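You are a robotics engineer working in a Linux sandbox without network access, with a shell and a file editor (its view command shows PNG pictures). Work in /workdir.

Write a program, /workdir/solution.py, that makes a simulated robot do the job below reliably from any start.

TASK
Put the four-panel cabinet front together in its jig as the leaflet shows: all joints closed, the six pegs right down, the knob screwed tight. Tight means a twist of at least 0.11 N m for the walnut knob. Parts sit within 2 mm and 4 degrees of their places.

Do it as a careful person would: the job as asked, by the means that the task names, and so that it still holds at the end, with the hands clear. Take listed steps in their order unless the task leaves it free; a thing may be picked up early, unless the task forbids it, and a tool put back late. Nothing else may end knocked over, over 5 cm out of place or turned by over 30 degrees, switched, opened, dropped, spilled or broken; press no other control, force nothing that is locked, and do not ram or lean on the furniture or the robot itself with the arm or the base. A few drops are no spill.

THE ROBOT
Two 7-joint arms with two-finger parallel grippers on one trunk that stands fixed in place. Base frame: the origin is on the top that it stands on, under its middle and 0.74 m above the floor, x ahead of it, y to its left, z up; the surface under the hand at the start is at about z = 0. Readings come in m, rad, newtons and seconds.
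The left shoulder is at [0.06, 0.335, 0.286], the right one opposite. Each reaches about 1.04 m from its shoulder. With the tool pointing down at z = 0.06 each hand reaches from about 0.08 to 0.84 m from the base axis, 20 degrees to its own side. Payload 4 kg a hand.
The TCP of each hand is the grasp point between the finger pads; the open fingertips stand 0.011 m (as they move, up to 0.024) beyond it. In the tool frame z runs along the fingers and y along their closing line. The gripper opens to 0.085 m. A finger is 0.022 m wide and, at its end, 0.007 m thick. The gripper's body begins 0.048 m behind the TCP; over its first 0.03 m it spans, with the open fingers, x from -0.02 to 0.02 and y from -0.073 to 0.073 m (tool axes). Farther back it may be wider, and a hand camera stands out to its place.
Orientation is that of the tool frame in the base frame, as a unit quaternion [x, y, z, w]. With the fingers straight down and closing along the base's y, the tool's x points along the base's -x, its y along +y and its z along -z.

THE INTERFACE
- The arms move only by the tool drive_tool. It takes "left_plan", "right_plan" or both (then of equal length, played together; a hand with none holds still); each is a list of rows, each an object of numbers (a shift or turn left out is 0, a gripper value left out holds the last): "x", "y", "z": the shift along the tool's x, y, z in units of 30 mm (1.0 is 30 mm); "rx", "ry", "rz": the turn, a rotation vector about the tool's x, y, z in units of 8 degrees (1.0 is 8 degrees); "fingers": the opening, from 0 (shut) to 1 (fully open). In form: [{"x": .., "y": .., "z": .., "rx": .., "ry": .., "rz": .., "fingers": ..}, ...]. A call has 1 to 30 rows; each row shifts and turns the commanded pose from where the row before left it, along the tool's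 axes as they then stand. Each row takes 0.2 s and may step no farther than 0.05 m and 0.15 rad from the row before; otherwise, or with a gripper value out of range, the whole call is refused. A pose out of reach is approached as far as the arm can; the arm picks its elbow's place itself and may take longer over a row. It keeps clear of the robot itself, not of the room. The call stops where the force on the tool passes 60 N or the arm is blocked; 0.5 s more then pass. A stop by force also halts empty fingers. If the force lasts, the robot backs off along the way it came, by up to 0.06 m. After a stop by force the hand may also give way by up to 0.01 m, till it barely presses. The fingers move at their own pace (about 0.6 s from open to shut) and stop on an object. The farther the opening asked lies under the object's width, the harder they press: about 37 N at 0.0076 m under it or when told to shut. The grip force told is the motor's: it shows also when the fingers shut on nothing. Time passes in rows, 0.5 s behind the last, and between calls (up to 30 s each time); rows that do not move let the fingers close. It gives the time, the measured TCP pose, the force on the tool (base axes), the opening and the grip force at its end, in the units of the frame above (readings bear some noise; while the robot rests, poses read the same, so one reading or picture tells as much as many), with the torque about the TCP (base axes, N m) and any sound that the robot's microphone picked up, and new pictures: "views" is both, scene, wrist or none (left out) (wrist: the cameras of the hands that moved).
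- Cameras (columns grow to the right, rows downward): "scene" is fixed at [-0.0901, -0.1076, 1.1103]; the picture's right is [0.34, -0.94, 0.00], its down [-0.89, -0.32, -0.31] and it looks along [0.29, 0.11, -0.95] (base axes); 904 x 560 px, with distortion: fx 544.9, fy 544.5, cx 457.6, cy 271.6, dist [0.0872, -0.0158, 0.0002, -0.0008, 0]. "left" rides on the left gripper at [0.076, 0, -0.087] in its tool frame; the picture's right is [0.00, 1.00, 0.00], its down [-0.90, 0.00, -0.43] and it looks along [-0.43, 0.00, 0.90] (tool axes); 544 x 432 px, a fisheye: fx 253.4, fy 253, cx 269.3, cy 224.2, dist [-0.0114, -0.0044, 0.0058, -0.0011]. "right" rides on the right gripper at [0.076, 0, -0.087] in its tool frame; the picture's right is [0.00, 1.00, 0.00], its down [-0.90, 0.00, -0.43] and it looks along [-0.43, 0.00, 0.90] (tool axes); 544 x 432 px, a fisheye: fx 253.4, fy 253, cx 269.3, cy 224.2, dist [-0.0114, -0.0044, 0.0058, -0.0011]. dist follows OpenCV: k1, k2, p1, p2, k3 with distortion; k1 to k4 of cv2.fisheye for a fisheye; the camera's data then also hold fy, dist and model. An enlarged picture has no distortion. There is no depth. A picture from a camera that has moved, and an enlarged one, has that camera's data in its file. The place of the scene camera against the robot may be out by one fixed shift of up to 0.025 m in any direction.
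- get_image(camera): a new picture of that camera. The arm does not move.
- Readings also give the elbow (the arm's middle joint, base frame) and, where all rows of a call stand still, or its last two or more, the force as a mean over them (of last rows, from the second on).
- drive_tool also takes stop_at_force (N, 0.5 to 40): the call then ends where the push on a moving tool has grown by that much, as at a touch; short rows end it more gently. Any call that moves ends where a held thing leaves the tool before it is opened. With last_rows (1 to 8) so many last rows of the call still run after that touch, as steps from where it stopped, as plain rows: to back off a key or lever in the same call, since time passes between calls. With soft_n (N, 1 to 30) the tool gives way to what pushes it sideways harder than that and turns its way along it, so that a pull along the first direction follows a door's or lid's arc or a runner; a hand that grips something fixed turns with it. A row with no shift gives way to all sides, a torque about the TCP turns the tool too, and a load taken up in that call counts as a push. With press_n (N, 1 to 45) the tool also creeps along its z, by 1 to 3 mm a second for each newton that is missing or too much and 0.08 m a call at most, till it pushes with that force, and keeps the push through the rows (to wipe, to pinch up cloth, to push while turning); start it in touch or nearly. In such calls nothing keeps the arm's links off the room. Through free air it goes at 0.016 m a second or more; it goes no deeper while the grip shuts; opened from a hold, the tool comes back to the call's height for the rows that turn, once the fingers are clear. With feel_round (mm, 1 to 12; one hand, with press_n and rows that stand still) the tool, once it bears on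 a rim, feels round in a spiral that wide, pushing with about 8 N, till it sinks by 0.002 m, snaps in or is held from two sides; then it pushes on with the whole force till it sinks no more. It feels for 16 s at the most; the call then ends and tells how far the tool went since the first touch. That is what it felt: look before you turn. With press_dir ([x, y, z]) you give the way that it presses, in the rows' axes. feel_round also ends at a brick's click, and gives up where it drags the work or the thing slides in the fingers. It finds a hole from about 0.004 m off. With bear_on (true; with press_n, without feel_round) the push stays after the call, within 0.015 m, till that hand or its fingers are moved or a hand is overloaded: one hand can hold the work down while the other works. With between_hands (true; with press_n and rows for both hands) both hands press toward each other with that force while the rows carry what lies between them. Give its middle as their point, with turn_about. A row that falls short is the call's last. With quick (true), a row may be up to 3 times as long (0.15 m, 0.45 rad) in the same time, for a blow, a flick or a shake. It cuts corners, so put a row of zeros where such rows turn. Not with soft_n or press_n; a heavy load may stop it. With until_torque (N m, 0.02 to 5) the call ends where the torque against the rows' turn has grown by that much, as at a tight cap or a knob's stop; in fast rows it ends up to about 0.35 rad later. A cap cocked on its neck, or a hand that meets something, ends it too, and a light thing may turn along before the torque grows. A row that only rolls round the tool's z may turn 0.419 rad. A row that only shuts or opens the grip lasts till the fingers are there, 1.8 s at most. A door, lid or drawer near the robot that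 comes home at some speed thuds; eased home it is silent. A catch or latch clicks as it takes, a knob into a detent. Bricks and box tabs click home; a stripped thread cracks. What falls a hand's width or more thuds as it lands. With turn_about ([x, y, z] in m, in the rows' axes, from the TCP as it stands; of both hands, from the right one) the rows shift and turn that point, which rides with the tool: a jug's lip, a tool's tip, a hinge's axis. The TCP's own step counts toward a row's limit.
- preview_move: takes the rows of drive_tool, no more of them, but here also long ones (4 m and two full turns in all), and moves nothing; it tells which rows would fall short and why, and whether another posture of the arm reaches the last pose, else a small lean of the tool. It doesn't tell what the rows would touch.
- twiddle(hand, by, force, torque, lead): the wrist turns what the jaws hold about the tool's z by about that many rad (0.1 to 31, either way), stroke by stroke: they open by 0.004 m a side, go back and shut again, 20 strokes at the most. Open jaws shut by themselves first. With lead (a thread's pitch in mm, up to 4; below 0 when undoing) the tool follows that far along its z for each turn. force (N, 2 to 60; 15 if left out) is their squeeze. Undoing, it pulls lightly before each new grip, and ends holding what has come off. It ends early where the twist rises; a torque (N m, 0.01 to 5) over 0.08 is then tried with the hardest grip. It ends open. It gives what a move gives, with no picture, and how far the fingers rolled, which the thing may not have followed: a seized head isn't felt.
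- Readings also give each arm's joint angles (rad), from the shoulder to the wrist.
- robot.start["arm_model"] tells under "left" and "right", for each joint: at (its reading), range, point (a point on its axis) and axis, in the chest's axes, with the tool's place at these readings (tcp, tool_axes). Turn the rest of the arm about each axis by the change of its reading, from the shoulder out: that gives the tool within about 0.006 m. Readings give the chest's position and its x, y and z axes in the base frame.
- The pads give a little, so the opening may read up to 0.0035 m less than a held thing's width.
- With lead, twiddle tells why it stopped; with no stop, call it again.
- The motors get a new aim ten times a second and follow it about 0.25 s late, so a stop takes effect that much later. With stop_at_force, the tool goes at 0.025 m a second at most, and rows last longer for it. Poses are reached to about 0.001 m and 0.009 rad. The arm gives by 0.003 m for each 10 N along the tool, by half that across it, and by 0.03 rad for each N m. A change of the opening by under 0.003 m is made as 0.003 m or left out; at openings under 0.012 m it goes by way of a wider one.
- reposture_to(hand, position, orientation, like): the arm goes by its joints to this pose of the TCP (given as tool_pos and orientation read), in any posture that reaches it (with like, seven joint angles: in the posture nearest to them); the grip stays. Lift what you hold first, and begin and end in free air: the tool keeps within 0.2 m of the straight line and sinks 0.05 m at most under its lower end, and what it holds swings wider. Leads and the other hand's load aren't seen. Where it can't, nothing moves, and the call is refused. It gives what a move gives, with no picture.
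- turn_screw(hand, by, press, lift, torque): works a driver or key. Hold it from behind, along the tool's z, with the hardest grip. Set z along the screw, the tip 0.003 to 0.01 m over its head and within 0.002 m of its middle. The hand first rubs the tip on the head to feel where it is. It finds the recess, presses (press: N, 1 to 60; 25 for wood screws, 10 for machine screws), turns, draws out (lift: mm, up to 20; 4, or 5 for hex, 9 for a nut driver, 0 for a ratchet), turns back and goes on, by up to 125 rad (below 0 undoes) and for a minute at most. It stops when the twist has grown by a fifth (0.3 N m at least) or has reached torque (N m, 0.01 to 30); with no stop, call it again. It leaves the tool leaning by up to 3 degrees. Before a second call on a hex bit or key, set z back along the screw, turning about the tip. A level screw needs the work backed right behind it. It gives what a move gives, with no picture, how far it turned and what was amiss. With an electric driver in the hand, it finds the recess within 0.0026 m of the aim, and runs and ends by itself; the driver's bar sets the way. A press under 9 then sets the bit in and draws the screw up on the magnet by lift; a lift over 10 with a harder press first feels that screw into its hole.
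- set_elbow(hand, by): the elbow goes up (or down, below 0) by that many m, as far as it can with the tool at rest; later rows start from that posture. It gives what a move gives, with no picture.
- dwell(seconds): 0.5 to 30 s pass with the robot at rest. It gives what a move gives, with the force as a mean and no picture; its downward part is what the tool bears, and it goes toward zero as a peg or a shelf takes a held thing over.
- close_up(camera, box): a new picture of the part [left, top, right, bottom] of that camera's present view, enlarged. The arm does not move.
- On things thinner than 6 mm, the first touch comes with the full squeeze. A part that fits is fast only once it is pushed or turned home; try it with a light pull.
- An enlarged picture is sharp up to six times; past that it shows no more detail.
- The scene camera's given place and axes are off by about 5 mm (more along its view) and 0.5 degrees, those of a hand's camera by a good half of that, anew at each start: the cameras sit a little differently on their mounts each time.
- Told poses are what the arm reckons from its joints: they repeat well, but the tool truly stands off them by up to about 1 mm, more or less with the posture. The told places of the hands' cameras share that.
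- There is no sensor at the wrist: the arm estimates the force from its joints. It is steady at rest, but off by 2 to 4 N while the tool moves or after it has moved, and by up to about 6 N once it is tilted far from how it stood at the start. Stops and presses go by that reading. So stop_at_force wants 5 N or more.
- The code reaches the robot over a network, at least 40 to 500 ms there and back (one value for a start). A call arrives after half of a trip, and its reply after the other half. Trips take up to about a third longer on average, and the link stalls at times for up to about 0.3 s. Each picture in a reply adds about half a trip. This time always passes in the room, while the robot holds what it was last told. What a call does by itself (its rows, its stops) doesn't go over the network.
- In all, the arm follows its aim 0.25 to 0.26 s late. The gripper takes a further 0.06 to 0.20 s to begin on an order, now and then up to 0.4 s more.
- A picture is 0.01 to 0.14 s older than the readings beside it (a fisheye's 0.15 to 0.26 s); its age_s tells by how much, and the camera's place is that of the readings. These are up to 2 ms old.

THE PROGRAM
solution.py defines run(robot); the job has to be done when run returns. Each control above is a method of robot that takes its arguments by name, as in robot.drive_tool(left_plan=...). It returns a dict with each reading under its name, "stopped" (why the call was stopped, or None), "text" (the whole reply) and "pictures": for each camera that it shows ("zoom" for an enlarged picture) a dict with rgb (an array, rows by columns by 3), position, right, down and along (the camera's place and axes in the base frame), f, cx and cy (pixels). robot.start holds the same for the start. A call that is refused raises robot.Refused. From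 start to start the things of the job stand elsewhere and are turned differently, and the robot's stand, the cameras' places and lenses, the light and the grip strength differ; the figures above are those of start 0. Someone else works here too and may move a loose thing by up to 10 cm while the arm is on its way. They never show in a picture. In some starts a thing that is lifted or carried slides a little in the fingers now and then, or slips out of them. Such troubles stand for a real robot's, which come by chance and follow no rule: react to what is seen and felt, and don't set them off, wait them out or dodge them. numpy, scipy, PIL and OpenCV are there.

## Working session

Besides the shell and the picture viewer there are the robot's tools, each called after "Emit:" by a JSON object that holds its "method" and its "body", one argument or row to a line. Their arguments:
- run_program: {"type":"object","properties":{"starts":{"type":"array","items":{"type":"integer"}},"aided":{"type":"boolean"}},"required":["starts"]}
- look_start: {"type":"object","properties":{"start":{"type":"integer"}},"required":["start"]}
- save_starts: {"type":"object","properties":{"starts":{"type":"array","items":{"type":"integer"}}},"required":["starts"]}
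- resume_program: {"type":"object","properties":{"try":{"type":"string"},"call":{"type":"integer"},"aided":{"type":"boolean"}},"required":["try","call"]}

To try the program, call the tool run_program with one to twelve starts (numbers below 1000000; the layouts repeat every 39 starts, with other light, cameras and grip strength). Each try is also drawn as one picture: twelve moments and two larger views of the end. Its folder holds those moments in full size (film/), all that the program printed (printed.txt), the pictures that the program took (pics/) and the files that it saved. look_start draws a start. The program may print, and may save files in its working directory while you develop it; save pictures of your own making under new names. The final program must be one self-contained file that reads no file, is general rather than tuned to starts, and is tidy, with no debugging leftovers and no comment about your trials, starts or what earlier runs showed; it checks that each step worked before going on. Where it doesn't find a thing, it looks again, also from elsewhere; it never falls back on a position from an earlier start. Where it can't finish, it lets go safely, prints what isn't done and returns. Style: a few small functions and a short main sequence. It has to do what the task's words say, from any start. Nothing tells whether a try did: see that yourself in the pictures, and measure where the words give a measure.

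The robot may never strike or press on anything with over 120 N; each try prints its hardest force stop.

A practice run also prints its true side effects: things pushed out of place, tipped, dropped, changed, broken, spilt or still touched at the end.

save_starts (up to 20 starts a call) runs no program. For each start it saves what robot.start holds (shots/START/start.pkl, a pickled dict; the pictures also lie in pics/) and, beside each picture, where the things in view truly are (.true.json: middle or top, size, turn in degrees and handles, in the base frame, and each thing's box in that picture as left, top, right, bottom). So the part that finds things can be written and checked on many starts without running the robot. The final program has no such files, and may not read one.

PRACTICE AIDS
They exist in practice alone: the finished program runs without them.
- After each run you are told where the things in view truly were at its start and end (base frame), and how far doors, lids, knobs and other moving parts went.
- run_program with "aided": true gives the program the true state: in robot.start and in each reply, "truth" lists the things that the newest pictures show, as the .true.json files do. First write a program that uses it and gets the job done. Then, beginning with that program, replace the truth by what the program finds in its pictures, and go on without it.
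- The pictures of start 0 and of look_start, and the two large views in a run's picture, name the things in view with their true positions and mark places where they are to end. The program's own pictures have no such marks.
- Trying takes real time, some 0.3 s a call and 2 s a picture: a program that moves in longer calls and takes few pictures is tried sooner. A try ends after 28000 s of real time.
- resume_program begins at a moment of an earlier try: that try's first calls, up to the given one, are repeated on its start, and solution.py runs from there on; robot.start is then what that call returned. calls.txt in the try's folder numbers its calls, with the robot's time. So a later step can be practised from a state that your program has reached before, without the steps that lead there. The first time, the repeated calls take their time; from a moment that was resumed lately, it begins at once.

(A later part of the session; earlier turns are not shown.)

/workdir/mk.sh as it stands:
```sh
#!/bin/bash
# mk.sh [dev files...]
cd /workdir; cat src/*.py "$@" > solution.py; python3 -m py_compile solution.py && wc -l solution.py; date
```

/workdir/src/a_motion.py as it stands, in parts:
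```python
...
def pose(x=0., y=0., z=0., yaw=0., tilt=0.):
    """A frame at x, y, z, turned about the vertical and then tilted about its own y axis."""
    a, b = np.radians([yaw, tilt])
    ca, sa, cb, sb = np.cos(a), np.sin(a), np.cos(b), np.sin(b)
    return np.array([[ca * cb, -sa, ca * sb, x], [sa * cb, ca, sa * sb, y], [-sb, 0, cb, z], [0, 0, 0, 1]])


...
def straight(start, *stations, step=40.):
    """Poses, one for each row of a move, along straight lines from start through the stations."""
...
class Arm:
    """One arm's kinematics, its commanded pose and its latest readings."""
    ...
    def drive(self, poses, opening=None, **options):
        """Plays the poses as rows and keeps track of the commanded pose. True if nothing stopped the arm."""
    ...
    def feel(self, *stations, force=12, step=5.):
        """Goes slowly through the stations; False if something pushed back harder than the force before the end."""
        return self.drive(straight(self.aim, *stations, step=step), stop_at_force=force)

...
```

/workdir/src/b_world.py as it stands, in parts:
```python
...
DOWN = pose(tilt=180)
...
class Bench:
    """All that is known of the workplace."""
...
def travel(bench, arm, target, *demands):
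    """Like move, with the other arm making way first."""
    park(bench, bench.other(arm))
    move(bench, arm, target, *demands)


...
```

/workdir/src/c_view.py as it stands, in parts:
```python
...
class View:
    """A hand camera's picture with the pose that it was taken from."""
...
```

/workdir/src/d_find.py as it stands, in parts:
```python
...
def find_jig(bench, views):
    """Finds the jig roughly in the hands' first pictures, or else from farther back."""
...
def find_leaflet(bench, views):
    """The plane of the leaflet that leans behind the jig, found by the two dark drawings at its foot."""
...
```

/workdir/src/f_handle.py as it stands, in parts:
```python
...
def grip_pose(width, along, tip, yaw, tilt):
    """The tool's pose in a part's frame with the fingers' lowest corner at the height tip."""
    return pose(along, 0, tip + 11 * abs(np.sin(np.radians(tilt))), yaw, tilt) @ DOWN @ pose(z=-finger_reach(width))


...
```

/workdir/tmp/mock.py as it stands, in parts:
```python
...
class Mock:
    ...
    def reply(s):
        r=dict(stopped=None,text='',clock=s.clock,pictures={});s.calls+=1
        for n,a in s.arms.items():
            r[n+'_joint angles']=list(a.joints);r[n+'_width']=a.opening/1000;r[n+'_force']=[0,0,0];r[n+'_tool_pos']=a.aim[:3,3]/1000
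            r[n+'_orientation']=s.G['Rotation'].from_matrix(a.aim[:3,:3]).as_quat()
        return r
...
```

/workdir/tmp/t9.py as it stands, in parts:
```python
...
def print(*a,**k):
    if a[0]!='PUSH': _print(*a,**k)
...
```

```bash
cd /workdir; cut -c1-230 runs/009_start2/printed.txt | head -130
```

```text
  VIEW 0 call 0 look_round/run/run
  VIEW 1 call 0 look_round/run/run
     1    7.1 l move      park      n30 to [380. 560. 400.] err [ 0.5  0.2 -0.1] [-4. -3. -1.] dq 0.02 w 85.0 F [-1.6 -1.2  0.1] 
     2   13.2 r move      travel    n27 to [ 523.8 -456.   283. ] err [ 0.1 -0.4 -0.2] [ 0. -4.  6.] dq 0.01 w 85.0 F [2.1 1.  1.3] 
  VIEW 2 call 3 look/looks/survey/look_round/run/run
     4   15.5 r move      travel    n 6 to [ 273.8 -456.   283. ] err [-0.6  0.2  0.3] [-4. -0. -4.] dq 0.05 w 85.0 F [0.  1.5 1.1] 
  VIEW 3 call 5 look/looks/survey/look_round/run/run
     6   18.2 r move      travel    n 8 to [ 213.8 -156.   283. ] err [-0.4 -0.7  0.2] [-6. -0. -2.] dq 0.07 w 85.0 F [ 0.4  0.1 -0.1] 
  VIEW 4 call 7 look/looks/survey/look_round/run/run
     8   25.1 r REPOSTURE [-0.41 -0.28 -0.94  2.05 -0.23  1.27 -0.44] -> [ 0.89  0.38  0.    1.74 -0.    1.02 -2.46] got [ 0.89  0.38 -0.    1.73  0.    1.03 -2.46] 
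     9   25.9 r move      travel    n 1 to [328.    0.2 203. ] err [-0.1  0.1  0.5] [-3. -0. -0.] dq 0.00 w 85.0 F [-0.6  0.5  0.4] 
  VIEW 5 call 10 look/looks/calibrate/look_round/run/run
    11   28.3 r move      travel    n 7 to [294.1 -12.1 133. ] err [ 0.08  0.02 -0.2 ] [-1. -2.  1.] dq 0.01 w 85.0 F [0.8 0.5 0.1] 
  VIEW 6 call 12 look/looks/calibrate/look_round/run/run
    13   30.5 r move      travel    n 6 to [241.8 -96.  113. ] err [0.4 0.1 0.1] [ 2. -6.  4.] dq 0.01 w 85.0 F [-0.1  0.9  0.1] 
  VIEW 7 call 14 look/looks/calibrate/look_round/run/run
    15   32.4 r move      travel    n 5 to [351.8 -36.  213. ] err [ 0.  -0.2 -0.1] [-2. -0. -0.] dq 0.01 w 85.0 F [ 0.5  0.2 -0.4] 
  VIEW 8 call 16 look/looks/calibrate/look_round/run/run
    17   34.5 r move      travel    n 6 to [ 294.1 -179.9  133. ] err [ 0.58 -0.62 -0.4 ] [-2. -1.  3.] dq 0.01 w 85.0 F [-0.7  0.5  2. ] 
  VIEW 9 call 18 look/looks/calibrate/look_round/run/run
    19   36.8 r move      travel    n 6 to [ 328.  -192.2  203. ] err [0.4 0.1 0.2] [ 0. -3.  3.] dq 0.04 w 85.0 F [0.1 2.  0.4] 
  VIEW 10 call 20 look/looks/calibrate/look_round/run/run
    21   42.4 r move      park      n23 to [ 380.  -517.8  400. ] err [-0.4  -0.74  0.1 ] [-2.  0. -2.] dq 0.05 w 85.0 F [0.  0.7 2.1] 
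    22   45.1 l move      travel    n10 to [523.8 262.2 283. ] err [ 0.1  -0.14  0.  ] [-0. -0. -4.] dq 0.01 w 85.0 F [ 0.7 -2.4  0.6] 
  VIEW 11 call 23 look/looks/survey/look_round/run/run
    24   47.4 l move      travel    n 6 to [273.8 262.2 283. ] err [-0.1   0.56 -0.5 ] [-4. -6.  0.] dq 0.06 w 85.0 F [-0.4  2.   0.5] 
  VIEW 12 call 25 look/looks/survey/look_round/run/run
    26   50.3 l move      travel    n 9 to [213.8 -37.8 283. ] err [-0.5   0.26  0.1 ] [ 2. -2. -6.] dq 0.05 w 85.0 F [ 0.1  2.1 -0.2] 
  VIEW 13 call 27 look/looks/survey/look_round/run/run
    28   53.8 l move      travel    n13 to [ 321.7 -193.9  203. ] err [ 0.18  0.25 -0.3 ] [ 3. -0.  0.] dq 0.00 w 85.0 F [-1.   1.3  0.2] 
  VIEW 14 call 29 look/looks/calibrate/look_round/run/run
    30   56.2 l move      travel    n 7 to [ 287.8 -181.6  133. ] err [ 0.25  0.31 -0.1 ] [ 2. -4.  0.] dq 0.00 w 85.0 F [-0.5  1.4  1. ] 
  VIEW 15 call 31 look/looks/calibrate/look_round/run/run
    32   58.3 l move      travel    n 6 to [235.5 -97.8 113. ] err [0.3  0.36 0.6 ] [-2. -8.  0.] dq 0.01 w 85.0 F [-0.5 -0.4 -0.7] 
  VIEW 16 call 33 look/looks/calibrate/look_round/run/run
    34   60.0 l move      travel    n 4 to [ 345.6 -157.6  213. ] err [-0.06  1.34 -0.2 ] [ 2. -4.  4.] dq 0.01 w 85.0 F [-1.   0.7 -0.5] 
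  VIEW 17 call 35 look/looks/calibrate/look_round/run/run
    36   62.2 l move      travel    n 6 to [287.8 -13.8 133. ] err [-0.08  0.84  0.6 ] [-2. -4. -3.] dq 0.01 w 85.0 F [-0.2 -0.3  0.4] 
  VIEW 18 call 37 look/looks/calibrate/look_round/run/run
    38   64.5 l move      travel    n 7 to [321.7  -1.5 203. ] err [-0.08  0.15  0.3 ] [-1. -1. -6.] dq 0.01 w 85.0 F [-1.9  0.3 -2.1] 
  VIEW 19 call 39 look/looks/calibrate/look_round/run/run
    40   72.8 l move      travel    n 7 to [465.9 270.  173. ] err [-0.1   0.61 -0.1 ] [-3. -1. -0.] dq 0.01 w 85.0 F [-0.9 -0.2  0.7] 
  VIEW 20 call 41 look/look_at/stile_marks/identify/look_round/run
  MEASURE v20 stile  True moved [-1.29 -0.72] -1.2 jig [192.43 300.68] 0.6 | knob stile off [-1.29  0.28] 179.8 z [0.0, 0.028] tilt 0
    42   77.8 l move      park      n19 to [380. 560. 400.] err [-0.3  0.3  0.9] [ 2. -1. -2.] dq 0.01 w 85.0 F [-1.1 -0.9  1.6] 
    43   82.1 r move      travel    n17 to [192.   58.8 173. ] err [-1.1 -0.3 -0.3] [-3. -3.  3.] dq 0.01 w 85.0 F [ 0.  -0.7 -0.7] 
  VIEW 21 call 44 look/look_at/stile_marks/identify/look_round/run
  MEASURE v21 stile  True moved [-4.86  0.74] -1.3 jig [-123.35  234.08] 16.5 | plain stile off [ 0.14 -0.26] 179.7 z [0.0, 0.02] tilt 0
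    45   84.7 r move      travel    n 7 to [253.8 310.  103. ] err [-0.88  0.28 -0.9 ] [-3.  3.  0.] dq 0.01 w 85.0 F [0.5 0.1 1.5] 
  VIEW 22 call 46 look/look_at/groove_mark/identify/look_round/run/run
  MEASURE v22 rail  True moved [-0.45  2.26] -1.7 jig [175.63 423.71] 118.1 | end rail off [0.55 0.26] -179.7 z [0.0, 0.02] tilt 0
    48   94.3 r move      park      n36 to [ 380. -518.  400.] err [ 0.1   0.37 -0.5 ] [-2. -2.  4.] dq 0.05 w 85.0 F [-0.1 -0.5  3. ] 
    49   98.0 l move      travel    n15 to [620.7 518.4 103. ] err [ 0.76 -0.2   1.  ] [-2. -6.  2.] dq 0.01 w 85.0 F [-0.3 -0.4 -0.5] 
  VIEW 23 call 50 look/look_at/groove_mark/identify/look_round/run/run
  MEASURE v23 rail  True moved [-0.19 -1.12] 0.0 jig [175.43 422.59] 118.1 | end rail off [ 0.36 -0.87] -179.7 z [0.0, 0.02] tilt 0
    51  101.7 l move      travel    n13 to [155.4 571.9 173. ] err [-0.26  0.35  0.3 ] [  3. -10.   2.] dq 0.03 w 85.0 F [-2.9  2.3 -1.4] 
  VIEW 24 call 52 look/look_at/groove_mark/identify/look_round/run/run
  MEASURE v24 rail  True moved [-0.08  2.94] 2.0 jig [-58.02 419.09] 77.9 | end rail off [ 0.92 -0.06] 0.0 z [0.0, 0.02] tilt 0
    54  113.4 l move      travel    n50 to [418.2 361.9 103. ] err [0.27 0.48 0.4 ] [ 3. -3.  0.] dq 0.01 w 85.0 F [ 1.3 -0.3 -2. ] 
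  VIEW 25 call 55 look/look_at/groove_mark/identify/look_round/run/run
  MEASURE v25 rail  True moved [-0.88  0.17] -0.2 jig [-58.9  419.26] 77.7 | end rail off [0.04 0.11] -0.1 z [0.0, 0.02] tilt 0
    56  116.5 l move      travel    n10 to [358.7  -1.  173. ] err [0.03 0.17 0.5 ] [ 4. -5. -0.] dq 0.01 w 85.0 F [0.1 1.  0. ] 
  VIEW 26 call 57 look/look_at/groove_mark/identify/look_round/run/run
  MEASURE v26 rail  True moved [-1.38  1.28] -1.4 jig [114.15 239.92] 170.4 | double-grooved rail off [-1.38  1.28] 179.6 z [0.0, 0.02] tilt 0
    58  120.8 l move      travel    n15 to [475.2 333.4 103. ] err [-0.12  1.03  1.1 ] [ 2. -1. -2.] dq 0.02 w 85.0 F [-1.2 -1.2  0.2] 
  VIEW 27 call 59 look/look_at/groove_mark/identify/look_round/run/run
  MEASURE v27 rail  True moved [ 0.65 -1.21] 0.5 jig [114.8 238.7] 171.0 | double-grooved rail off [-0.73  0.07] -179.9 z [0.0, 0.02] tilt 0
STEP install stile plain stile call 59 clock 120.8 Seat(name='plain stile', y=0, yaw=90, entry=70, release=93, home=110)
    60  124.4 l move      park      n13 to [380. 560. 400.] err [-1.1  0.5  1.1] [-3. -5.  0.] dq 0.02 w 85.0 F [-1.4 -0.6  1.3] 
    61  129.7 r move      travel    n23 to [187.1 135.7 126.7] err [-0.34  0.16 -1.5 ] [ 2. -2.  1.] dq 0.01 w 85.0 F [-0.6 -0.3  1. ] 
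  VIEW 28 call 62 look/check_place/pick_up/shift/install/persist/persist
  MEASURE v28 stile plain stile True moved [-0.04  0.14] 0.1 jig [-123.38  234.22] 16.6 | plain stile off [ 0.1  -0.12] 179.8 z [0.0, 0.02] tilt 0
    63  131.8 r come_down take      n 3 to [187.1 135.9  52.7] err [ 0.4   0.62 -0.9 ] [ 4.  3. -0.] dq 0.01 w 43.3 F [0.  0.6 0.6] 
    64  133.7 r feel      come_down n 6 to [187.1 135.9  26.7] err [ 0.    0.12 -0.7 ] [ 4.  3. -0.] dq 0.01 w 43.3 F [-0.3  1.4  2.1] 
    65  134.5 r take      pick_up   n 1 to [187.1 135.9  26.7] err [ 0.5   0.02 -0.2 ] [-8. -1. -0.] dq 0.01 w 43.3 F [ 0.1 -0.4  1.4] 
    66  135.8 r take      pick_up   n 1 to [187.1 135.9  26.7] err [0.5  0.22 0.1 ] [-6. -3. -0.] dq 0.01 w 32.0 F [-0.6 -0.4  2.3] 
    67  137.5 r lift      pick_up   n 5 to [187.1 135.9 126.7] err [0.1  0.22 0.8 ] [-6. -1. -0.] dq 0.01 w 32.0 F [ 0.9 -1.1  0.2] 
    68  145.8 r REPOSTURE [ 0.95  0.68 -0.58  1.62  0.43  0.97 -1.38] -> [ 0.62  0.42  0.    1.93 -0.    0.79  0.95] got [ 0.6   0.43 -0.04  1.92  0.02  0.79  0.92] 
    69  146.7 r move      travel    n 1 to [381.2 -97.8 138.7] err [ 0.53  0.67 -0.3 ] [-4.  1. -3.] dq 0.01 w 32.0 F [ 0.   1.3 -1. ] 
    70  147.7 r bring     shift     n 2 to [381.2 -97.8  60.7] err [-0.17  0.47 -0.6 ] [-3. -0. -3.] dq 0.02 w 31.6 F [-0.8  0.8  0.2] 
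    71  149.7 r feel      shift     n 5 to [381.2 -97.8  37.7] err [0.53 0.27 3.6 ] [-3. -0. -3.] dq 0.01 w 31.6 F [1.6 0.7 1.3] stopped in row 5 (right hand): the force on the tool changed by as much as was asked; the commanded p
    72  150.8 r let_go    shift     n 1 to [381.7 -97.5  41.3] err [0.1 0.  0. ] [0. 0. 0.] dq 0.00 w 43.3 F [1.6 0.4 1.3] 
    73  152.2 r rise      let_go    n 3 to [381.7 -97.3 141.3] err [-0.6  -0.71  0.3 ] [0. 0. 0.] dq 0.01 w 43.3 F [ 0.6 -0.4  1.6] 
    74  153.4 r rise      let_go    n 1 to [381.7 -97.3 141.3] err [-0.6  -0.71 -0.1 ] [0. 0. 0.] dq 0.00 w 85.0 F [ 0.5 -0.4  1.6] 
    75  154.3 r move      travel    n 1 to [381.2 -97.8 138.7] err [-0.67 -0.03 -0.  ] [4. 1. 4.] dq 0.01 w 85.0 F [1.3 1.  0.7] 
  VIEW 29 call 76 look/check_place/slide_in/install/persist/persist/run
  MEASURE v29 stile plain stile True moved [ 0.83 -0.  ] -0.1 jig [70.83 -0.01] 89.9 | plain stile off [1.   0.23] -180.0 z [0.012, 0.032] tilt 0
    77  155.9 r come_down take      n 3 to [382.  -97.8  64.7] err [-1.   -0.33 -0.3 ] [3. 0. 5.] dq 0.01 w 43.3 F [-0.2  1.  -0.9] 
    78  157.8 r feel      come_down n 6 to [382.  -97.8  38.7] err [-0.8   0.07 -0.2 ] [3. 0. 5.] dq 0.00 w 43.3 F [ 0.5 -0.5  0.3] 
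    79  158.7 r take      slide_in  n 1 to [382.  -97.8  38.7] err [ 0.9  -0.53  0.2 ] [ 3.  0. -3.] dq 0.00 w 43.3 F [0.5 1.2 1.5] 
    80  159.9 r take      slide_in  n 1 to [382.  -97.8  38.7] err [ 0.7  -0.43  0.3 ] [ 3.  0. -3.] dq 0.00 w 32.0 F [ 0.4 -0.2  2.1] 
    81  161.0 r steer     slide_in  n 2 to [381.7 -98.1  57. ] err [-0.2  -0.48  0.7 ] [ 3.  0. -4.] dq 0.00 w 32.0 F [ 0.2  0.6 -1.4] 
    82  162.4 r steer     slide_in  n 3 to [404.7 -98.1  57. ] err [-0.3  -0.51 -0.4 ] [-1. -1.  2.] dq 0.00 w 32.0 F [0.  0.8 0. ] 
    83  163.3 r steer     slide_in  n 1 to [404.7 -98.1  54. ] err [0.7  1.09 0.1 ] [-3. -0.  2.] dq 0.01 w 32.0 F [ 0.4  0.9 -1.5] 
    84  164.1 r steer     slide_in  n 1 to [404.7 -98.1  51. ] err [ 0.1  -0.51  0.4 ] [-3. -0.  2.] dq 0.00 w 32.0 F [0.3 2.  0.3] 
    85  165.8 r feel      slide_in  n 5 to [404.7 -98.1  39. ] err [ 0.1  -0.41 -0.  ] [ 4.  1. -7.] dq 0.02 w 32.0 F [0.6 0.5 0. ] 
    86  166.8 r let_go    slide_in  n 1 to [404.7 -98.1  39. ] err [-1.   -0.01 -0.8 ] [ 3.  3. -8.] dq 0.00 w 43.3 F [-3.  -0.6 -1.7] 
    87  168.2 r rise      let_go    n 3 to [404.7 -98.1 139. ] err [-0.1  -0.11 -0.1 ] [ 4.  1. -8.] dq 0.01 w 43.3 F [1.3 2.  1.8] 
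    88  170.0 r rise      let_go    n 1 to [404.7 -98.1 139. ] err [-0.1  -0.01 -0.5 ] [ 4.  1. -7.] dq 0.00 w 85.0 F [1.3 2.  2. ] 
    89  171.0 r move      travel    n 1 to [375.8 -97.8 139.1] err [-0.56 -0.22 -0.83] [ 3.  0. -9.] dq 0.01 w 85.0 F [0.1 0.5 1.6] 
    90  172.3 r come_down push_home n 3 to [376.3 -97.7  65.1] err [-0.49  0.09 -1.23] [ 1. -1. -1.] dq 0.02 w 0.0 F [-1.9 -0.2  1.8] 
    91  174.2 r feel      come_down n 6 to [376.3 -97.7  39.1] err [-0.49  0.29 -0.33] [ 1.  1. -4.] dq 0.00 w 0.0 F [ 0.4 -0.3  1.4] 
    92  176.7 r feel      push_home n 9 to [396.7 -97.7  39.1] err [-2.9   0.17 -0.03] [-1.  7. -1.] dq 0.01 w 0.0 F [-7.   1.7  2.2] 
    93  178.9 r feel      push_home n 8 to [402.7 -97.7  39.1] err [-8.8   0.06  0.07] [-1. 16.  2.] dq 0.01 w 0.0 F [-17.3   3.7   5.4] 
PUSH plain stile reached -5.22
    94  179.8 r push_home install   n 1 to [389.5 -97.7  39.1] err [ 0.32 -0.22 -0.33] [ 3.  0. -2.] dq 0.00 w 0.0 F [ 2.4 -0.6  1.5] 
    95  181.1 r rise      push_home n 3 to [389.5 -97.7 139.1] err [ 0.22 -0.92  0.07] [ 3.  0. -1.] dq 0.01 w 0.0 F [ 0.9 -1.   1.8] 
    96  182.6 r rise      push_home n 1 to [389.5 -97.7 139.1] err [ 0.52 -0.32 -0.13] [ 3.  0. -1.] dq 0.00 w 85.0 F [ 0.2 -1.   1. ] 
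  VIEW 30 call 97 look/check_place/push_home/install/persist/persist/run
  MEASURE v30 stile plain stile True moved [ 5.07 -0.21] -0.1 jig [110.37  -0.21] 89.8 | plain stile off [-0.45  0.14] 180.0 z [0.012, 0.032] tilt 0
the plain stile did not go home; trying again
    98  185.4 r move      travel    n 9 to [ 355.6 -136.   265. ] err [ 1.15 -0.54 -0.4 ] [ 2. -1. -4.] dq 0.02 w 85.0 F [-1.4  0.4  0.4] 
  VIEW 31 call 99 look/look_at/relocate/persist/persist/run/run
   100  188.0 r move      travel    n 2 to [ 357.  -137.1  185. ] err [ 0.59 -0.6  -0.4 ] [ 4.  1. -4.] dq 0.05 w 85.0 F [1.2 0.9 1.3] 
  VIEW 32 call 101 look/look_at/stile_marks/identify/relocate/persist
  MEASURE v32 stile  True moved [-0.3   1.32] 0.1 jig [111.52  -0.03] 89.9 | plain stile off [0.7  0.32] -179.9 z [0.012, 0.032] tilt 0
   102  190.7 r move      travel    n 8 to [393.7 -97.7 139.1] err [ 1.    0.03 -0.33] [ 4. -1. -3.] dq 0.02 w 85.0 F [-1.1  0.6  0.8] 
   103  192.0 r come_down push_home n 3 to [394.2 -97.7  65.1] err [ 0.48 -0.53 -1.03] [ 4.  4. -4.] dq 0.01 w 0.0 F [0.9 1.5 0.1] 
   104  193.8 r feel      come_down n 6 to [394.2 -97.7  39.1] err [-0.22  0.17 -0.03] [ 3.  6. -4.] dq 0.01 w 0.0 F [-2.4  0.9  2.5] 
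   105  194.7 r feel      push_home n 1 to [396.7 -97.7  39.1] err [-2.7   0.17 -0.03] [ 1.  7. -1.] dq 0.01 w 0.0 F [-5.4  0.5  3.7] 
   106  197.0 r feel      push_home n 8 to [402.7 -97.7  39.1] err [-8.6   0.16  0.07] [-0. 14.  2.] dq 0.01 w 0.0 F [-15.8   2.4   7. ] 
PUSH plain stile reached -4.98
   107  197.8 r push_home install   n 1 to [389.7 -97.7  39.1] err [ 1.09 -0.02 -0.03] [ 4.  1. -4.] dq 0.01 w 0.0 F [ 1.1 -0.1  2.1] 
   108  199.2 r rise      push_home n 3 to [389.7 -97.7 139.1] err [ 0.99 -0.42  0.47] [ 6.  0. -4.] dq 0.02 w 0.0 F [ 0.  -0.4  1.4] 
   109  200.7 r rise      push_home n 1 to [389.7 -97.7 139.1] err [ 1.09 -0.42  0.07] [ 4.  1. -4.] dq 0.01 w 85.0 F [-0.2 -0.4  1.4] 
  VIEW 33 call 110 look/check_place/push_home/install/persist/persist/run
  MEASURE v33 stile plain stile True moved [ 5.05 -0.21] -0.1 jig [110.59  -0.22] 89.8 | plain stile off [-0.23  0.14] 179.9 z [0.012, 0.032] tilt 0
the plain stile did not go home; trying again
   111  203.7 r move      travel    n 9 to [ 355.8 -136.   265. ] err [ 0.72 -0.64 -0.8 ] [ 4.  1. -6.] dq 0.03 w 85.0 F [-1.1  0.1 -1. ] 
  VIEW 34 call 112 look/look_at/relocate/persist/persist/run/run
```

```bash
cd /workdir
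cat > dev_x.py <<'EOF'
def _run(robot):
    bench = Bench(robot, [Arm(robot, n) for n in ('left', 'right')])
    views = [View(bench, arm, robot.start['pictures'][arm.name]) for arm in bench.arms]
    bench.jig = find_jig(bench, views); bench.leaflet = find_leaflet(bench, views)
    a = bench.arms[1]; J = pose(311.6, 52)
    T = J @ pose(60, 0, 120, 90) @ DOWN
    travel(bench, a, T)
    def go(x, y, z, **k): a.drive([pose(x, y, z) @ T], **k)
    for rep in range(2):
        print('big'); go(10, 0, 0); go(0, 0, 0); go(0, 10, 0); go(0, 0, 0); go(0, 0, 10); go(0, 0, 0)
    print('small y')
    for y in (.2, .4, .6, .8, 1, 1.5, 2, 1.8, 1.6, 1.4, 1, .5, 0, .1, 0, .1, 0): go(0, y, 0)
    print('x steps')
    for x in (2, 4, 6, 8, 10, 8, 6, 4, 2, 0): go(x, 0, 0)
    print('wait'); go(10, 0, 0); a.drive([a.aim] * 10); a.drive([a.aim] * 10)
    a.drive([a.aim], 0)
    for yaw, tips in ((90, (27.5, 24, 20, 16.5, 13.5)), (180, (27.5, 13.5))):
        for tip in tips:
            g = lambda x: J @ pose(x) @ grip_pose(0, 0, tip, yaw, 0)
            a.drive(straight(a.aim, pose(z=30) @ g(105), g(105)))
            a.feel(g(123), force=10, step=1.)
            print('TOUCH', yaw, 29 - tip, 126 - (inv(J) @ a.measured)[0, 3], a.reply['text'][:400])
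            a.drive(straight(a.aim, g(105)))
EOF
./mk.sh dev_log.py dev_x.py
```

```text
1255 solution.py
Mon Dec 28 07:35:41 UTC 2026
```

Emit:
{"method": "run_program", "body": {
  "starts": [0],
  "aided": true
}}

```text
start 0: the program ran to its end; ended at 123 s after 68 calls; force stops 0; side effects: none; picture: runs/010_start0/film.png
truly, at the start (base frame, m): plain stile middle [0.487, 0.14, 0.01], turned -94.0 degrees; knob stile middle [0.589, 0.383, 0.014], turned -107.0 degrees; end rail middle [0.263, 0.485, 0.01], turned -107.0 degrees; double-grooved rail middle [0.178, 0.229, 0.01], turned 155.0 degrees; end rail middle [0.392, 0.544, 0.01], turned 0.0 degrees; muntin bar middle [0.409, -0.178, 0.01], turned -93.0 degrees; raised panel middle [0.346, -0.189, 0.01], turned -95.0 degrees; raised panel middle [0.178, -0.073, 0.01], turned -84.0 degrees; muntin bar middle [0.126, -0.21, 0.01], turned -138.0 degrees; raised panel middle [0.337, -0.306, 0.01], turned -103.0 degrees; raised panel middle [0.238, -0.32, 0.01], turned -123.0 degrees; draw peg middle [0.468, -0.175, 0.029], turned -93.0 degrees; draw peg middle [0.467, -0.21, 0.029], turned -93.0 degrees; draw peg middle [0.465, -0.245, 0.029], turned -93.0 degrees; draw peg middle [0.463, -0.28, 0.029], turned -93.0 degrees; draw peg middle [0.462, -0.315, 0.029], turned -93.0 degrees
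truly, at the end (base frame, m): plain stile middle [0.487, 0.14, 0.01], turned -94.0 degrees; knob stile middle [0.589, 0.383, 0.014], turned -107.0 degrees; end rail middle [0.263, 0.485, 0.01], turned -107.0 degrees; double-grooved rail middle [0.178, 0.229, 0.01], turned 155.0 degrees; end rail middle [0.392, 0.544, 0.01], turned 0.0 degrees; muntin bar middle [0.409, -0.178, 0.01], turned -93.0 degrees; raised panel middle [0.346, -0.189, 0.01], turned -95.0 degrees; raised panel middle [0.178, -0.073, 0.01], turned -84.0 degrees; muntin bar middle [0.126, -0.21, 0.01], turned -138.0 degrees; raised panel middle [0.337, -0.306, 0.01], turned -103.0 degrees; raised panel middle [0.238, -0.32, 0.01], turned -123.0 degrees; draw peg middle [0.468, -0.175, 0.029], turned -93.0 degrees; draw peg middle [0.467, -0.21, 0.029], turned -93.0 degrees; draw peg middle [0.465, -0.245, 0.029], turned -93.0 degrees; draw peg middle [0.463, -0.28, 0.029], turned -93.0 degrees; draw peg middle [0.462, -0.315, 0.029], turned -93.0 degrees
```

```bash
cd /workdir; cut -c1-330 runs/010_start0/printed.txt | sed 's/dq.*w / /' | grep -v '^ *$' | cut -c1-260
```

```text
  VIEW 0 call 0 run
  VIEW 1 call 0 run
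     2    8.7 l move      park      n32 to [380. 560. 400.] err [-0.3  0.2 -0. ] [-2. -3.  1.]  85.3 F [-1.1 -1.6 -1.7] 
     4   20.4 r move      travel    n42 to [371.6  52.  120. ] err [ 0.9 -0.5  0.1] [-1.  1. -3.]  85.3 F [-0.2 -0.1  1.4] 
big
     5   21.4 r go        _run      n 1 to [381.6  52.  120. ] err [0.8 0.2 0.3] [-1.  1. -3.]  85.3 F [ 0.5 -1.5 -1.7] 
     6   22.5 r go        _run      n 1 to [371.6  52.  120. ] err [ 0.4 -0.1  0.4] [-3.  0.  0.]  85.3 F [ 0.8 -1.4  0.2] 
     7   23.6 r go        _run      n 1 to [371.6  62.  120. ] err [ 0.4 -0.3  0.2] [-4.  1. -3.]  85.3 F [-0.5 -1.  -0.5] 
     8   24.6 r go        _run      n 1 to [371.6  52.  120. ] err [0.8 0.1 0.1] [-0.  3.  0.]  85.3 F [-0.7  0.7 -0.5] 
     9   25.7 r go        _run      n 1 to [371.6  52.  130. ] err [ 0.7 -0.1  0.4] [-1.  1.  0.]  85.3 F [ 1.2 -1.3 -1.1] 
    10   26.7 r go        _run      n 1 to [371.6  52.  120. ] err [ 0.8 -0.1  0.2] [-1.  1.  0.]  85.3 F [-2.6  0.2  0.3] 
big
    11   27.8 r go        _run      n 1 to [381.6  52.  120. ] err [1.1 0.3 0.5] [-1.  1. -3.]  85.3 F [ 0.2 -1.2 -3.2] 
    12   28.8 r go        _run      n 1 to [371.6  52.  120. ] err [ 0.9 -0.   0.3] [-3.  0.  0.]  85.3 F [ 2.3 -1.1  0.4] 
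    13   29.8 r go        _run      n 1 to [371.6  62.  120. ] err [0.1 0.1 0.2] [-1.  1. -3.]  85.3 F [ 0.6 -2.3 -1.6] 
    14   30.9 r go        _run      n 1 to [371.6  52.  120. ] err [0.5 0.3 0.4] [-0.  3.  0.]  85.3 F [-0.4  0.2  0. ] 
    15   32.0 r go        _run      n 1 to [371.6  52.  130. ] err [ 0.5 -0.1  0. ] [-1.  1.  0.]  85.3 F [-0.5 -1.3  0.3] 
    16   33.0 r go        _run      n 1 to [371.6  52.  120. ] err [0.7 0.1 0.3] [-1.  1. -3.]  85.3 F [-0.4 -0.9 -0.3] 
small y
    17   34.1 r go        _run      n 1 to [371.6  52.2 120. ] err [ 0.6 -0.   0.7] [-1.  1. -3.]  85.3 F [-0.5 -0.9 -0.3] 
    18   35.2 r go        _run      n 1 to [371.6  52.4 120. ] err [ 0.6 -0.3  0.6] [-1.  1. -3.]  85.3 F [-0.4 -0.9 -0.4] 
    19   36.2 r go        _run      n 1 to [371.6  52.6 120. ] err [ 0.6 -0.5  0.6] [-1.  1. -3.]  85.3 F [-0.5 -0.9 -0.4] 
    20   37.4 r go        _run      n 1 to [371.6  52.8 120. ] err [0.3 0.4 0.5] [-1.  1.  0.]  85.3 F [-0.9  0.6 -0.1] 
    21   38.4 r go        _run      n 1 to [371.6  53.  120. ] err [0.3 0.2 0.6] [-1.  1. -3.]  85.3 F [-0.8  0.6 -0.1] 
    22   39.5 r go        _run      n 1 to [371.6  53.5 120. ] err [ 0.3 -0.3  0.5] [-1.  1.  0.]  85.3 F [-0.9  0.6 -0.1] 
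    23   40.6 r go        _run      n 1 to [371.6  54.  120. ] err [-0.   0.1  0.4] [-1.  1.  0.]  85.3 F [-0.9 -0.4 -0.9] 
    24   41.6 r go        _run      n 1 to [371.6  53.8 120. ] err [1.2 0.4 0.5] [-1.  1. -3.]  85.3 F [-0.6 -1.7 -0.9] 
    25   42.7 r go        _run      n 1 to [371.6  53.6 120. ] err [1.2 0.7 0.6] [-1.  1. -3.]  85.3 F [-0.6 -1.6 -0.9] 
    26   43.7 r go        _run      n 1 to [371.6  53.4 120. ] err [0.6 0.1 0.6] [0. 0. 0.]  85.3 F [ 0.6 -0.3  1.3] 
    27   44.7 r go        _run      n 1 to [371.6  53.  120. ] err [0.6 0.4 0.2] [-1.  1. -3.]  85.3 F [ 0.3 -0.6  1.2] 
    28   45.8 r go        _run      n 1 to [371.6  52.5 120. ] err [ 1.  -0.2  0.1] [-1.  1. -3.]  85.3 F [ 1.4 -1.3  0.8] 
    29   46.9 r go        _run      n 1 to [371.6  52.  120. ] err [0.9 0.4 0.1] [-1.  1. -3.]  85.3 F [ 1.4 -1.3  0.8] 
    30   48.0 r go        _run      n 1 to [371.6  52.1 120. ] err [0.9 0.3 0.1] [-1.  1. -3.]  85.3 F [ 1.5 -1.3  0.7] 
    31   49.0 r go        _run      n 1 to [371.6  52.  120. ] err [0.9 0.4 0.1] [-1.  1.  0.]  85.3 F [ 1.4 -1.3  0.7] 
    32   50.1 r go        _run      n 1 to [371.6  52.1 120. ] err [0.9 0.3 0.1] [-1.  1. -3.]  85.3 F [ 1.4 -1.3  0.7] 
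    33   51.2 r go        _run      n 1 to [371.6  52.  120. ] err [0.9 0.4 0.1] [-1.  1. -3.]  85.3 F [ 1.4 -1.3  0.7] 
x steps
    34   52.2 r go        _run      n 1 to [373.6  52.  120. ] err [0.1 0.  0. ] [-1.  1. -3.]  85.3 F [ 0.9 -2.  -1. ] 
    35   53.3 r go        _run      n 1 to [375.6  52.  120. ] err [ 0.8  0.1 -0.1] [-1.  1. -3.]  85.3 F [-0.1 -1.2 -1. ] 
    36   54.4 r go        _run      n 1 to [377.6  52.  120. ] err [0.7 0.1 0.1] [-1.  1. -3.]  85.3 F [-0.8 -0.9 -0.3] 
    37   55.5 r go        _run      n 1 to [379.6  52.  120. ] err [ 0.6 -0.5  0.4] [-1.  1. -3.]  85.3 F [ 0.1  0.2 -0.3] 
    38   56.6 r go        _run      n 1 to [381.6  52.  120. ] err [0.4 0.1 0.5] [-1.  1. -3.]  85.3 F [-0.6 -0.3 -0.7] 
    39   57.6 r go        _run      n 1 to [379.6  52.  120. ] err [0.5 0.8 0.2] [-1.  1.  0.]  85.3 F [ 0.   0.3 -0.3] 
    40   58.7 r go        _run      n 1 to [377.6  52.  120. ] err [ 0.7 -0.1  0.3] [-1.  1.  0.]  85.3 F [ 1.   0.6 -1.7] 
    41   59.8 r go        _run      n 1 to [375.6  52.  120. ] err [0.5 0.1 0.3] [-1.  1.  0.]  85.3 F [-0.3 -1.1 -1.1] 
    42   60.8 r go        _run      n 1 to [373.6  52.  120. ] err [0.7 0.6 0.3] [0. 0. 0.]  85.3 F [1.8 0.  0. ] 
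    43   61.8 r go        _run      n 1 to [371.6  52.  120. ] err [ 0.7 -0.3  0.3] [-1.  1.  0.]  85.3 F [1.4 0.6 0.7] 
wait
    44   62.9 r go        _run      n 1 to [381.6  52.  120. ] err [0.7 0.3 0.1] [-1.  1. -3.]  85.3 F [-0.5 -0.5 -1.1] 
    45   65.9 r _run      run       n10 to [381.6  52.  120. ] err [0.5 0.4 0.2] [-1.  1. -3.]  85.3 F [-0.6 -0.6 -1.1] 
    46   68.8 r _run      run       n10 to [381.6  52.  120. ] err [0.5 0.4 0.2] [-1.  1. -3.]  85.3 F [-0.5 -0.6 -1. ] 
    47   70.6 r _run      run       n 1 to [381.6  52.  120. ] err [0.5 0.4 0.1] [-1.  1. -3.]  0.0 F [-0.5 -0.5 -1. ] 
    48   72.1 r _run      run       n 3 to [416.6  52.   51.1] err [1.1  0.3  0.97] [-1.  1. -3.]  0.0 F [ 0.8 -0.7  1.1] 
    49   76.7 r feel      _run      n19 to [434.6  52.   51.1] err [-0.   -0.1   0.67] [-1.  1. -3.]  0.0 F [-0.5  0.4 -0.2] 
TOUCH 90 1.5 3.000000000000057 clock: 76.7
left_tool_pos: [0.3798, 0.56, 0.4001]
left_orientation: [0.929, 0.298, 0.207, -0.066]
left_force: [-1.2, -1.7, -1.7]
left_ft_torque: [0.26, -0.3, 0.06]
left_width: 0.0853
left_grasp_force: 0.0
left_joint angles: [-0.545, -0.124, 0.072, 1.766, 0.01, 1.059, -0.005]
left_elbow: [0.0131, 0.3079, 0.7031]
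right_tool_pos: [0.4346, 0.0519, 0.0518]
right_orientation: [-0.706, 0.708, 0.0, -0.001
    50   77.8 r _run      run       n 1 to [416.6  52.   51.1] err [-0.1  -0.6   0.17] [-3.  0.  0.]  0.0 F [ 1.4 -1.  -0.8] 
    51   79.0 r _run      run       n 2 to [416.6  52.   47.6] err [ 0.2  -0.1   0.47] [-1.  1.  0.]  0.0 F [ 0.5 -1.7 -1.4] 
    52   83.7 r feel      _run      n19 to [434.6  52.   47.6] err [-2.3   0.2   0.47] [-1.  4.  0.]  0.0 F [-4.4  0.6  0.7] 
TOUCH 90 5 5.300000000000011 clock: 83.7
left_tool_pos: [0.3798, 0.5601, 0.4001]
left_orientation: [0.929, 0.298, 0.207, -0.066]
left_force: [-1.2, -2.2, -1.9]
left_ft_torque: [0.33, -0.31, 0.09]
left_width: 0.0853
left_grasp_force: 0.1
left_joint angles: [-0.545, -0.124, 0.072, 1.766, 0.012, 1.059, -0.005]
left_elbow: [0.0131, 0.3079, 0.7031]
right_tool_pos: [0.4323, 0.0522, 0.0481]
right_orientation: [-0.707, 0.707, 0.001, 
    53   84.7 r _run      run       n 1 to [416.6  52.   47.6] err [-1.    0.4   0.57] [-3.  0. -3.]  0.0 F [-1.2 -1.8 -0.1] 
    54   86.0 r _run      run       n 2 to [416.6  52.   43.6] err [-0.6   0.7   0.27] [-0.  0. -3.]  0.0 F [0.8 0.5 2.3] 
    55   90.7 r feel      _run      n19 to [434.6  52.   43.6] err [-6.3   0.4   0.97] [-3.  8.  3.]  0.0 F [-7.5 -0.1  4.2] 
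TOUCH 90 9 9.300000000000011 clock: 90.7
left_tool_pos: [0.3798, 0.5601, 0.4001]
left_orientation: [0.929, 0.298, 0.207, -0.066]
left_force: [-1.3, -2.0, -1.8]
left_ft_torque: [0.31, -0.31, 0.08]
left_width: 0.0853
left_grasp_force: 0.0
left_joint angles: [-0.545, -0.124, 0.072, 1.766, 0.01, 1.059, -0.005]
left_elbow: [0.0131, 0.3079, 0.7031]
right_tool_pos: [0.4283, 0.0524, 0.0446]
right_orientation: [0.708, -0.706, -0.002, 
    56   91.7 r _run      run       n 1 to [416.6  52.   43.6] err [-1.5   0.1   0.17] [-3.  0. -3.]  0.0 F [-0.5 -1.8 -0.2] 
    57   93.1 r _run      run       n 2 to [416.6  52.   40.1] err [-1.7   0.4   0.87] [-3.  0. -3.]  0.0 F [-1.2 -1.4 -1. ] 
    58   98.1 r feel      _run      n19 to [434.6  52.   40.1] err [-8.2  -0.1   0.87] [-0.  3.  3.]  
TOUCH 90 12.5 11.200000000000045 clock: 98.1
left_tool_pos: [0.3799, 0.5601, 0.4001]
left_orientation: [0.929, 0.298, 0.207, -0.066]
left_force: [-1.4, -1.8, -2.0]
left_ft_torque: [0.29, -0.34, 0.05]
left_width: 0.0853
left_grasp_force: 0.1
left_joint angles: [-0.545, -0.124, 0.072, 1.766, 0.012, 1.059, -0.005]
left_elbow: [0.0131, 0.3079, 0.7031]
right_tool_pos: [0.4264, 0.0519, 0.041]
right_orientation: [0.708, -0.706, -0.001, 
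    59   99.2 r _run      run       n 1 to [416.6  52.   40.1] err [-0.1   0.2  -0.83] [ 1. -7. -0.]  0.0 F [ 0.4 -1.2  0.5] 
    60  100.4 r _run      run       n 2 to [416.6  52.   37.1] err [ 0.5   0.5  -0.13] [ 4. -7.  0.]  0.0 F [ 0.8 -2.7 -1.1] 
    61  104.9 r feel      _run      n19 to [434.6  52.   37.1] err [-9.    0.2  -0.73] [-0. -0.  6.]  
TOUCH 90 15.5 12.000000000000057 clock: 104.9
left_tool_pos: [0.3798, 0.5601, 0.4001]
left_orientation: [0.929, 0.298, 0.207, -0.066]
left_force: [-1.3, -2.0, -1.9]
left_ft_torque: [0.31, -0.33, 0.07]
left_width: 0.0853
left_grasp_force: 0.1
left_joint angles: [-0.545, -0.124, 0.072, 1.766, 0.012, 1.059, -0.005]
left_elbow: [0.0131, 0.3079, 0.7031]
right_tool_pos: [0.4256, 0.0522, 0.0364]
right_orientation: [0.709, -0.705, 0.0, 0
    62  105.9 r _run      run       n 1 to [416.6  52.   37.1] err [0.6  0.4  0.27] [ 3.  0. -3.]  0.0 F [1.3 0.2 1.7] 
    63  109.5 r _run      run       n14 to [416.6  52.   51.1] err [ 0.4  -0.    0.57] [  2.  -4. -10.]  0.0 F [ 1.2 -0.4 -0.3] 
    64  114.2 r feel      _run      n19 to [434.6  52.   51.1] err [-0.6   0.3   0.67] [  2.  -4. -12.]  0.0 F [-1.9  0.4 -1. ] 
TOUCH 180 1.5 3.6000000000000227 clock: 114.2
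left_tool_pos: [0.3798, 0.5601, 0.4001]
left_orientation: [0.929, 0.298, 0.207, -0.066]
left_force: [-1.4, -1.8, -1.9]
left_ft_torque: [0.29, -0.34, 0.05]
left_width: 0.0853
left_grasp_force: 0.1
left_joint angles: [-0.545, -0.124, 0.072, 1.766, 0.012, 1.059, -0.005]
left_elbow: [0.0131, 0.3079, 0.7031]
right_tool_pos: [0.434, 0.0523, 0.0518]
right_orientation: [1.0, -0.006, 0.002, -0
    65  115.3 r _run      run       n 1 to [416.6  52.   51.1] err [-0.8  -0.5   0.17] [  2.  -6. -12.]  0.0 F [ 0.8 -2.5 -2.2] 
    66  116.7 r _run      run       n 2 to [416.6  52.   37.1] err [-1.4   0.2   0.77] [  2.  -6. -12.]  0.0 F [-1.3 -1.6 -2.5] 
    67  121.3 r feel      _run      n19 to [434.6  52.   37.1] err [-7.4   0.2   0.87] [-2.  4. -8.]  0.0 F [-9.  -0.3  2.5] 
TOUCH 180 15.5 10.399999999999977 clock: 121.3
left_tool_pos: [0.3798, 0.5601, 0.4001]
left_orientation: [0.929, 0.298, 0.207, -0.066]
left_force: [-1.3, -1.8, -1.8]
left_ft_torque: [0.3, -0.31, 0.05]
left_width: 0.0853
left_grasp_force: 0.0
left_joint angles: [-0.545, -0.124, 0.072, 1.766, 0.012, 1.059, -0.005]
left_elbow: [0.0131, 0.3079, 0.7031]
right_tool_pos: [0.4272, 0.0522, 0.038]
right_orientation: [1.0, -0.004, -0.002, 0.
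    68  122.4 r _run      run       n 1 to [416.6  52.   37.1] err [-0.7   0.3   0.77] [  2.  -8. -12.]  0.0 F [-1.6 -1.5 -0.5] 
END clock 122.4 calls 68 cpu 2.007931536
```

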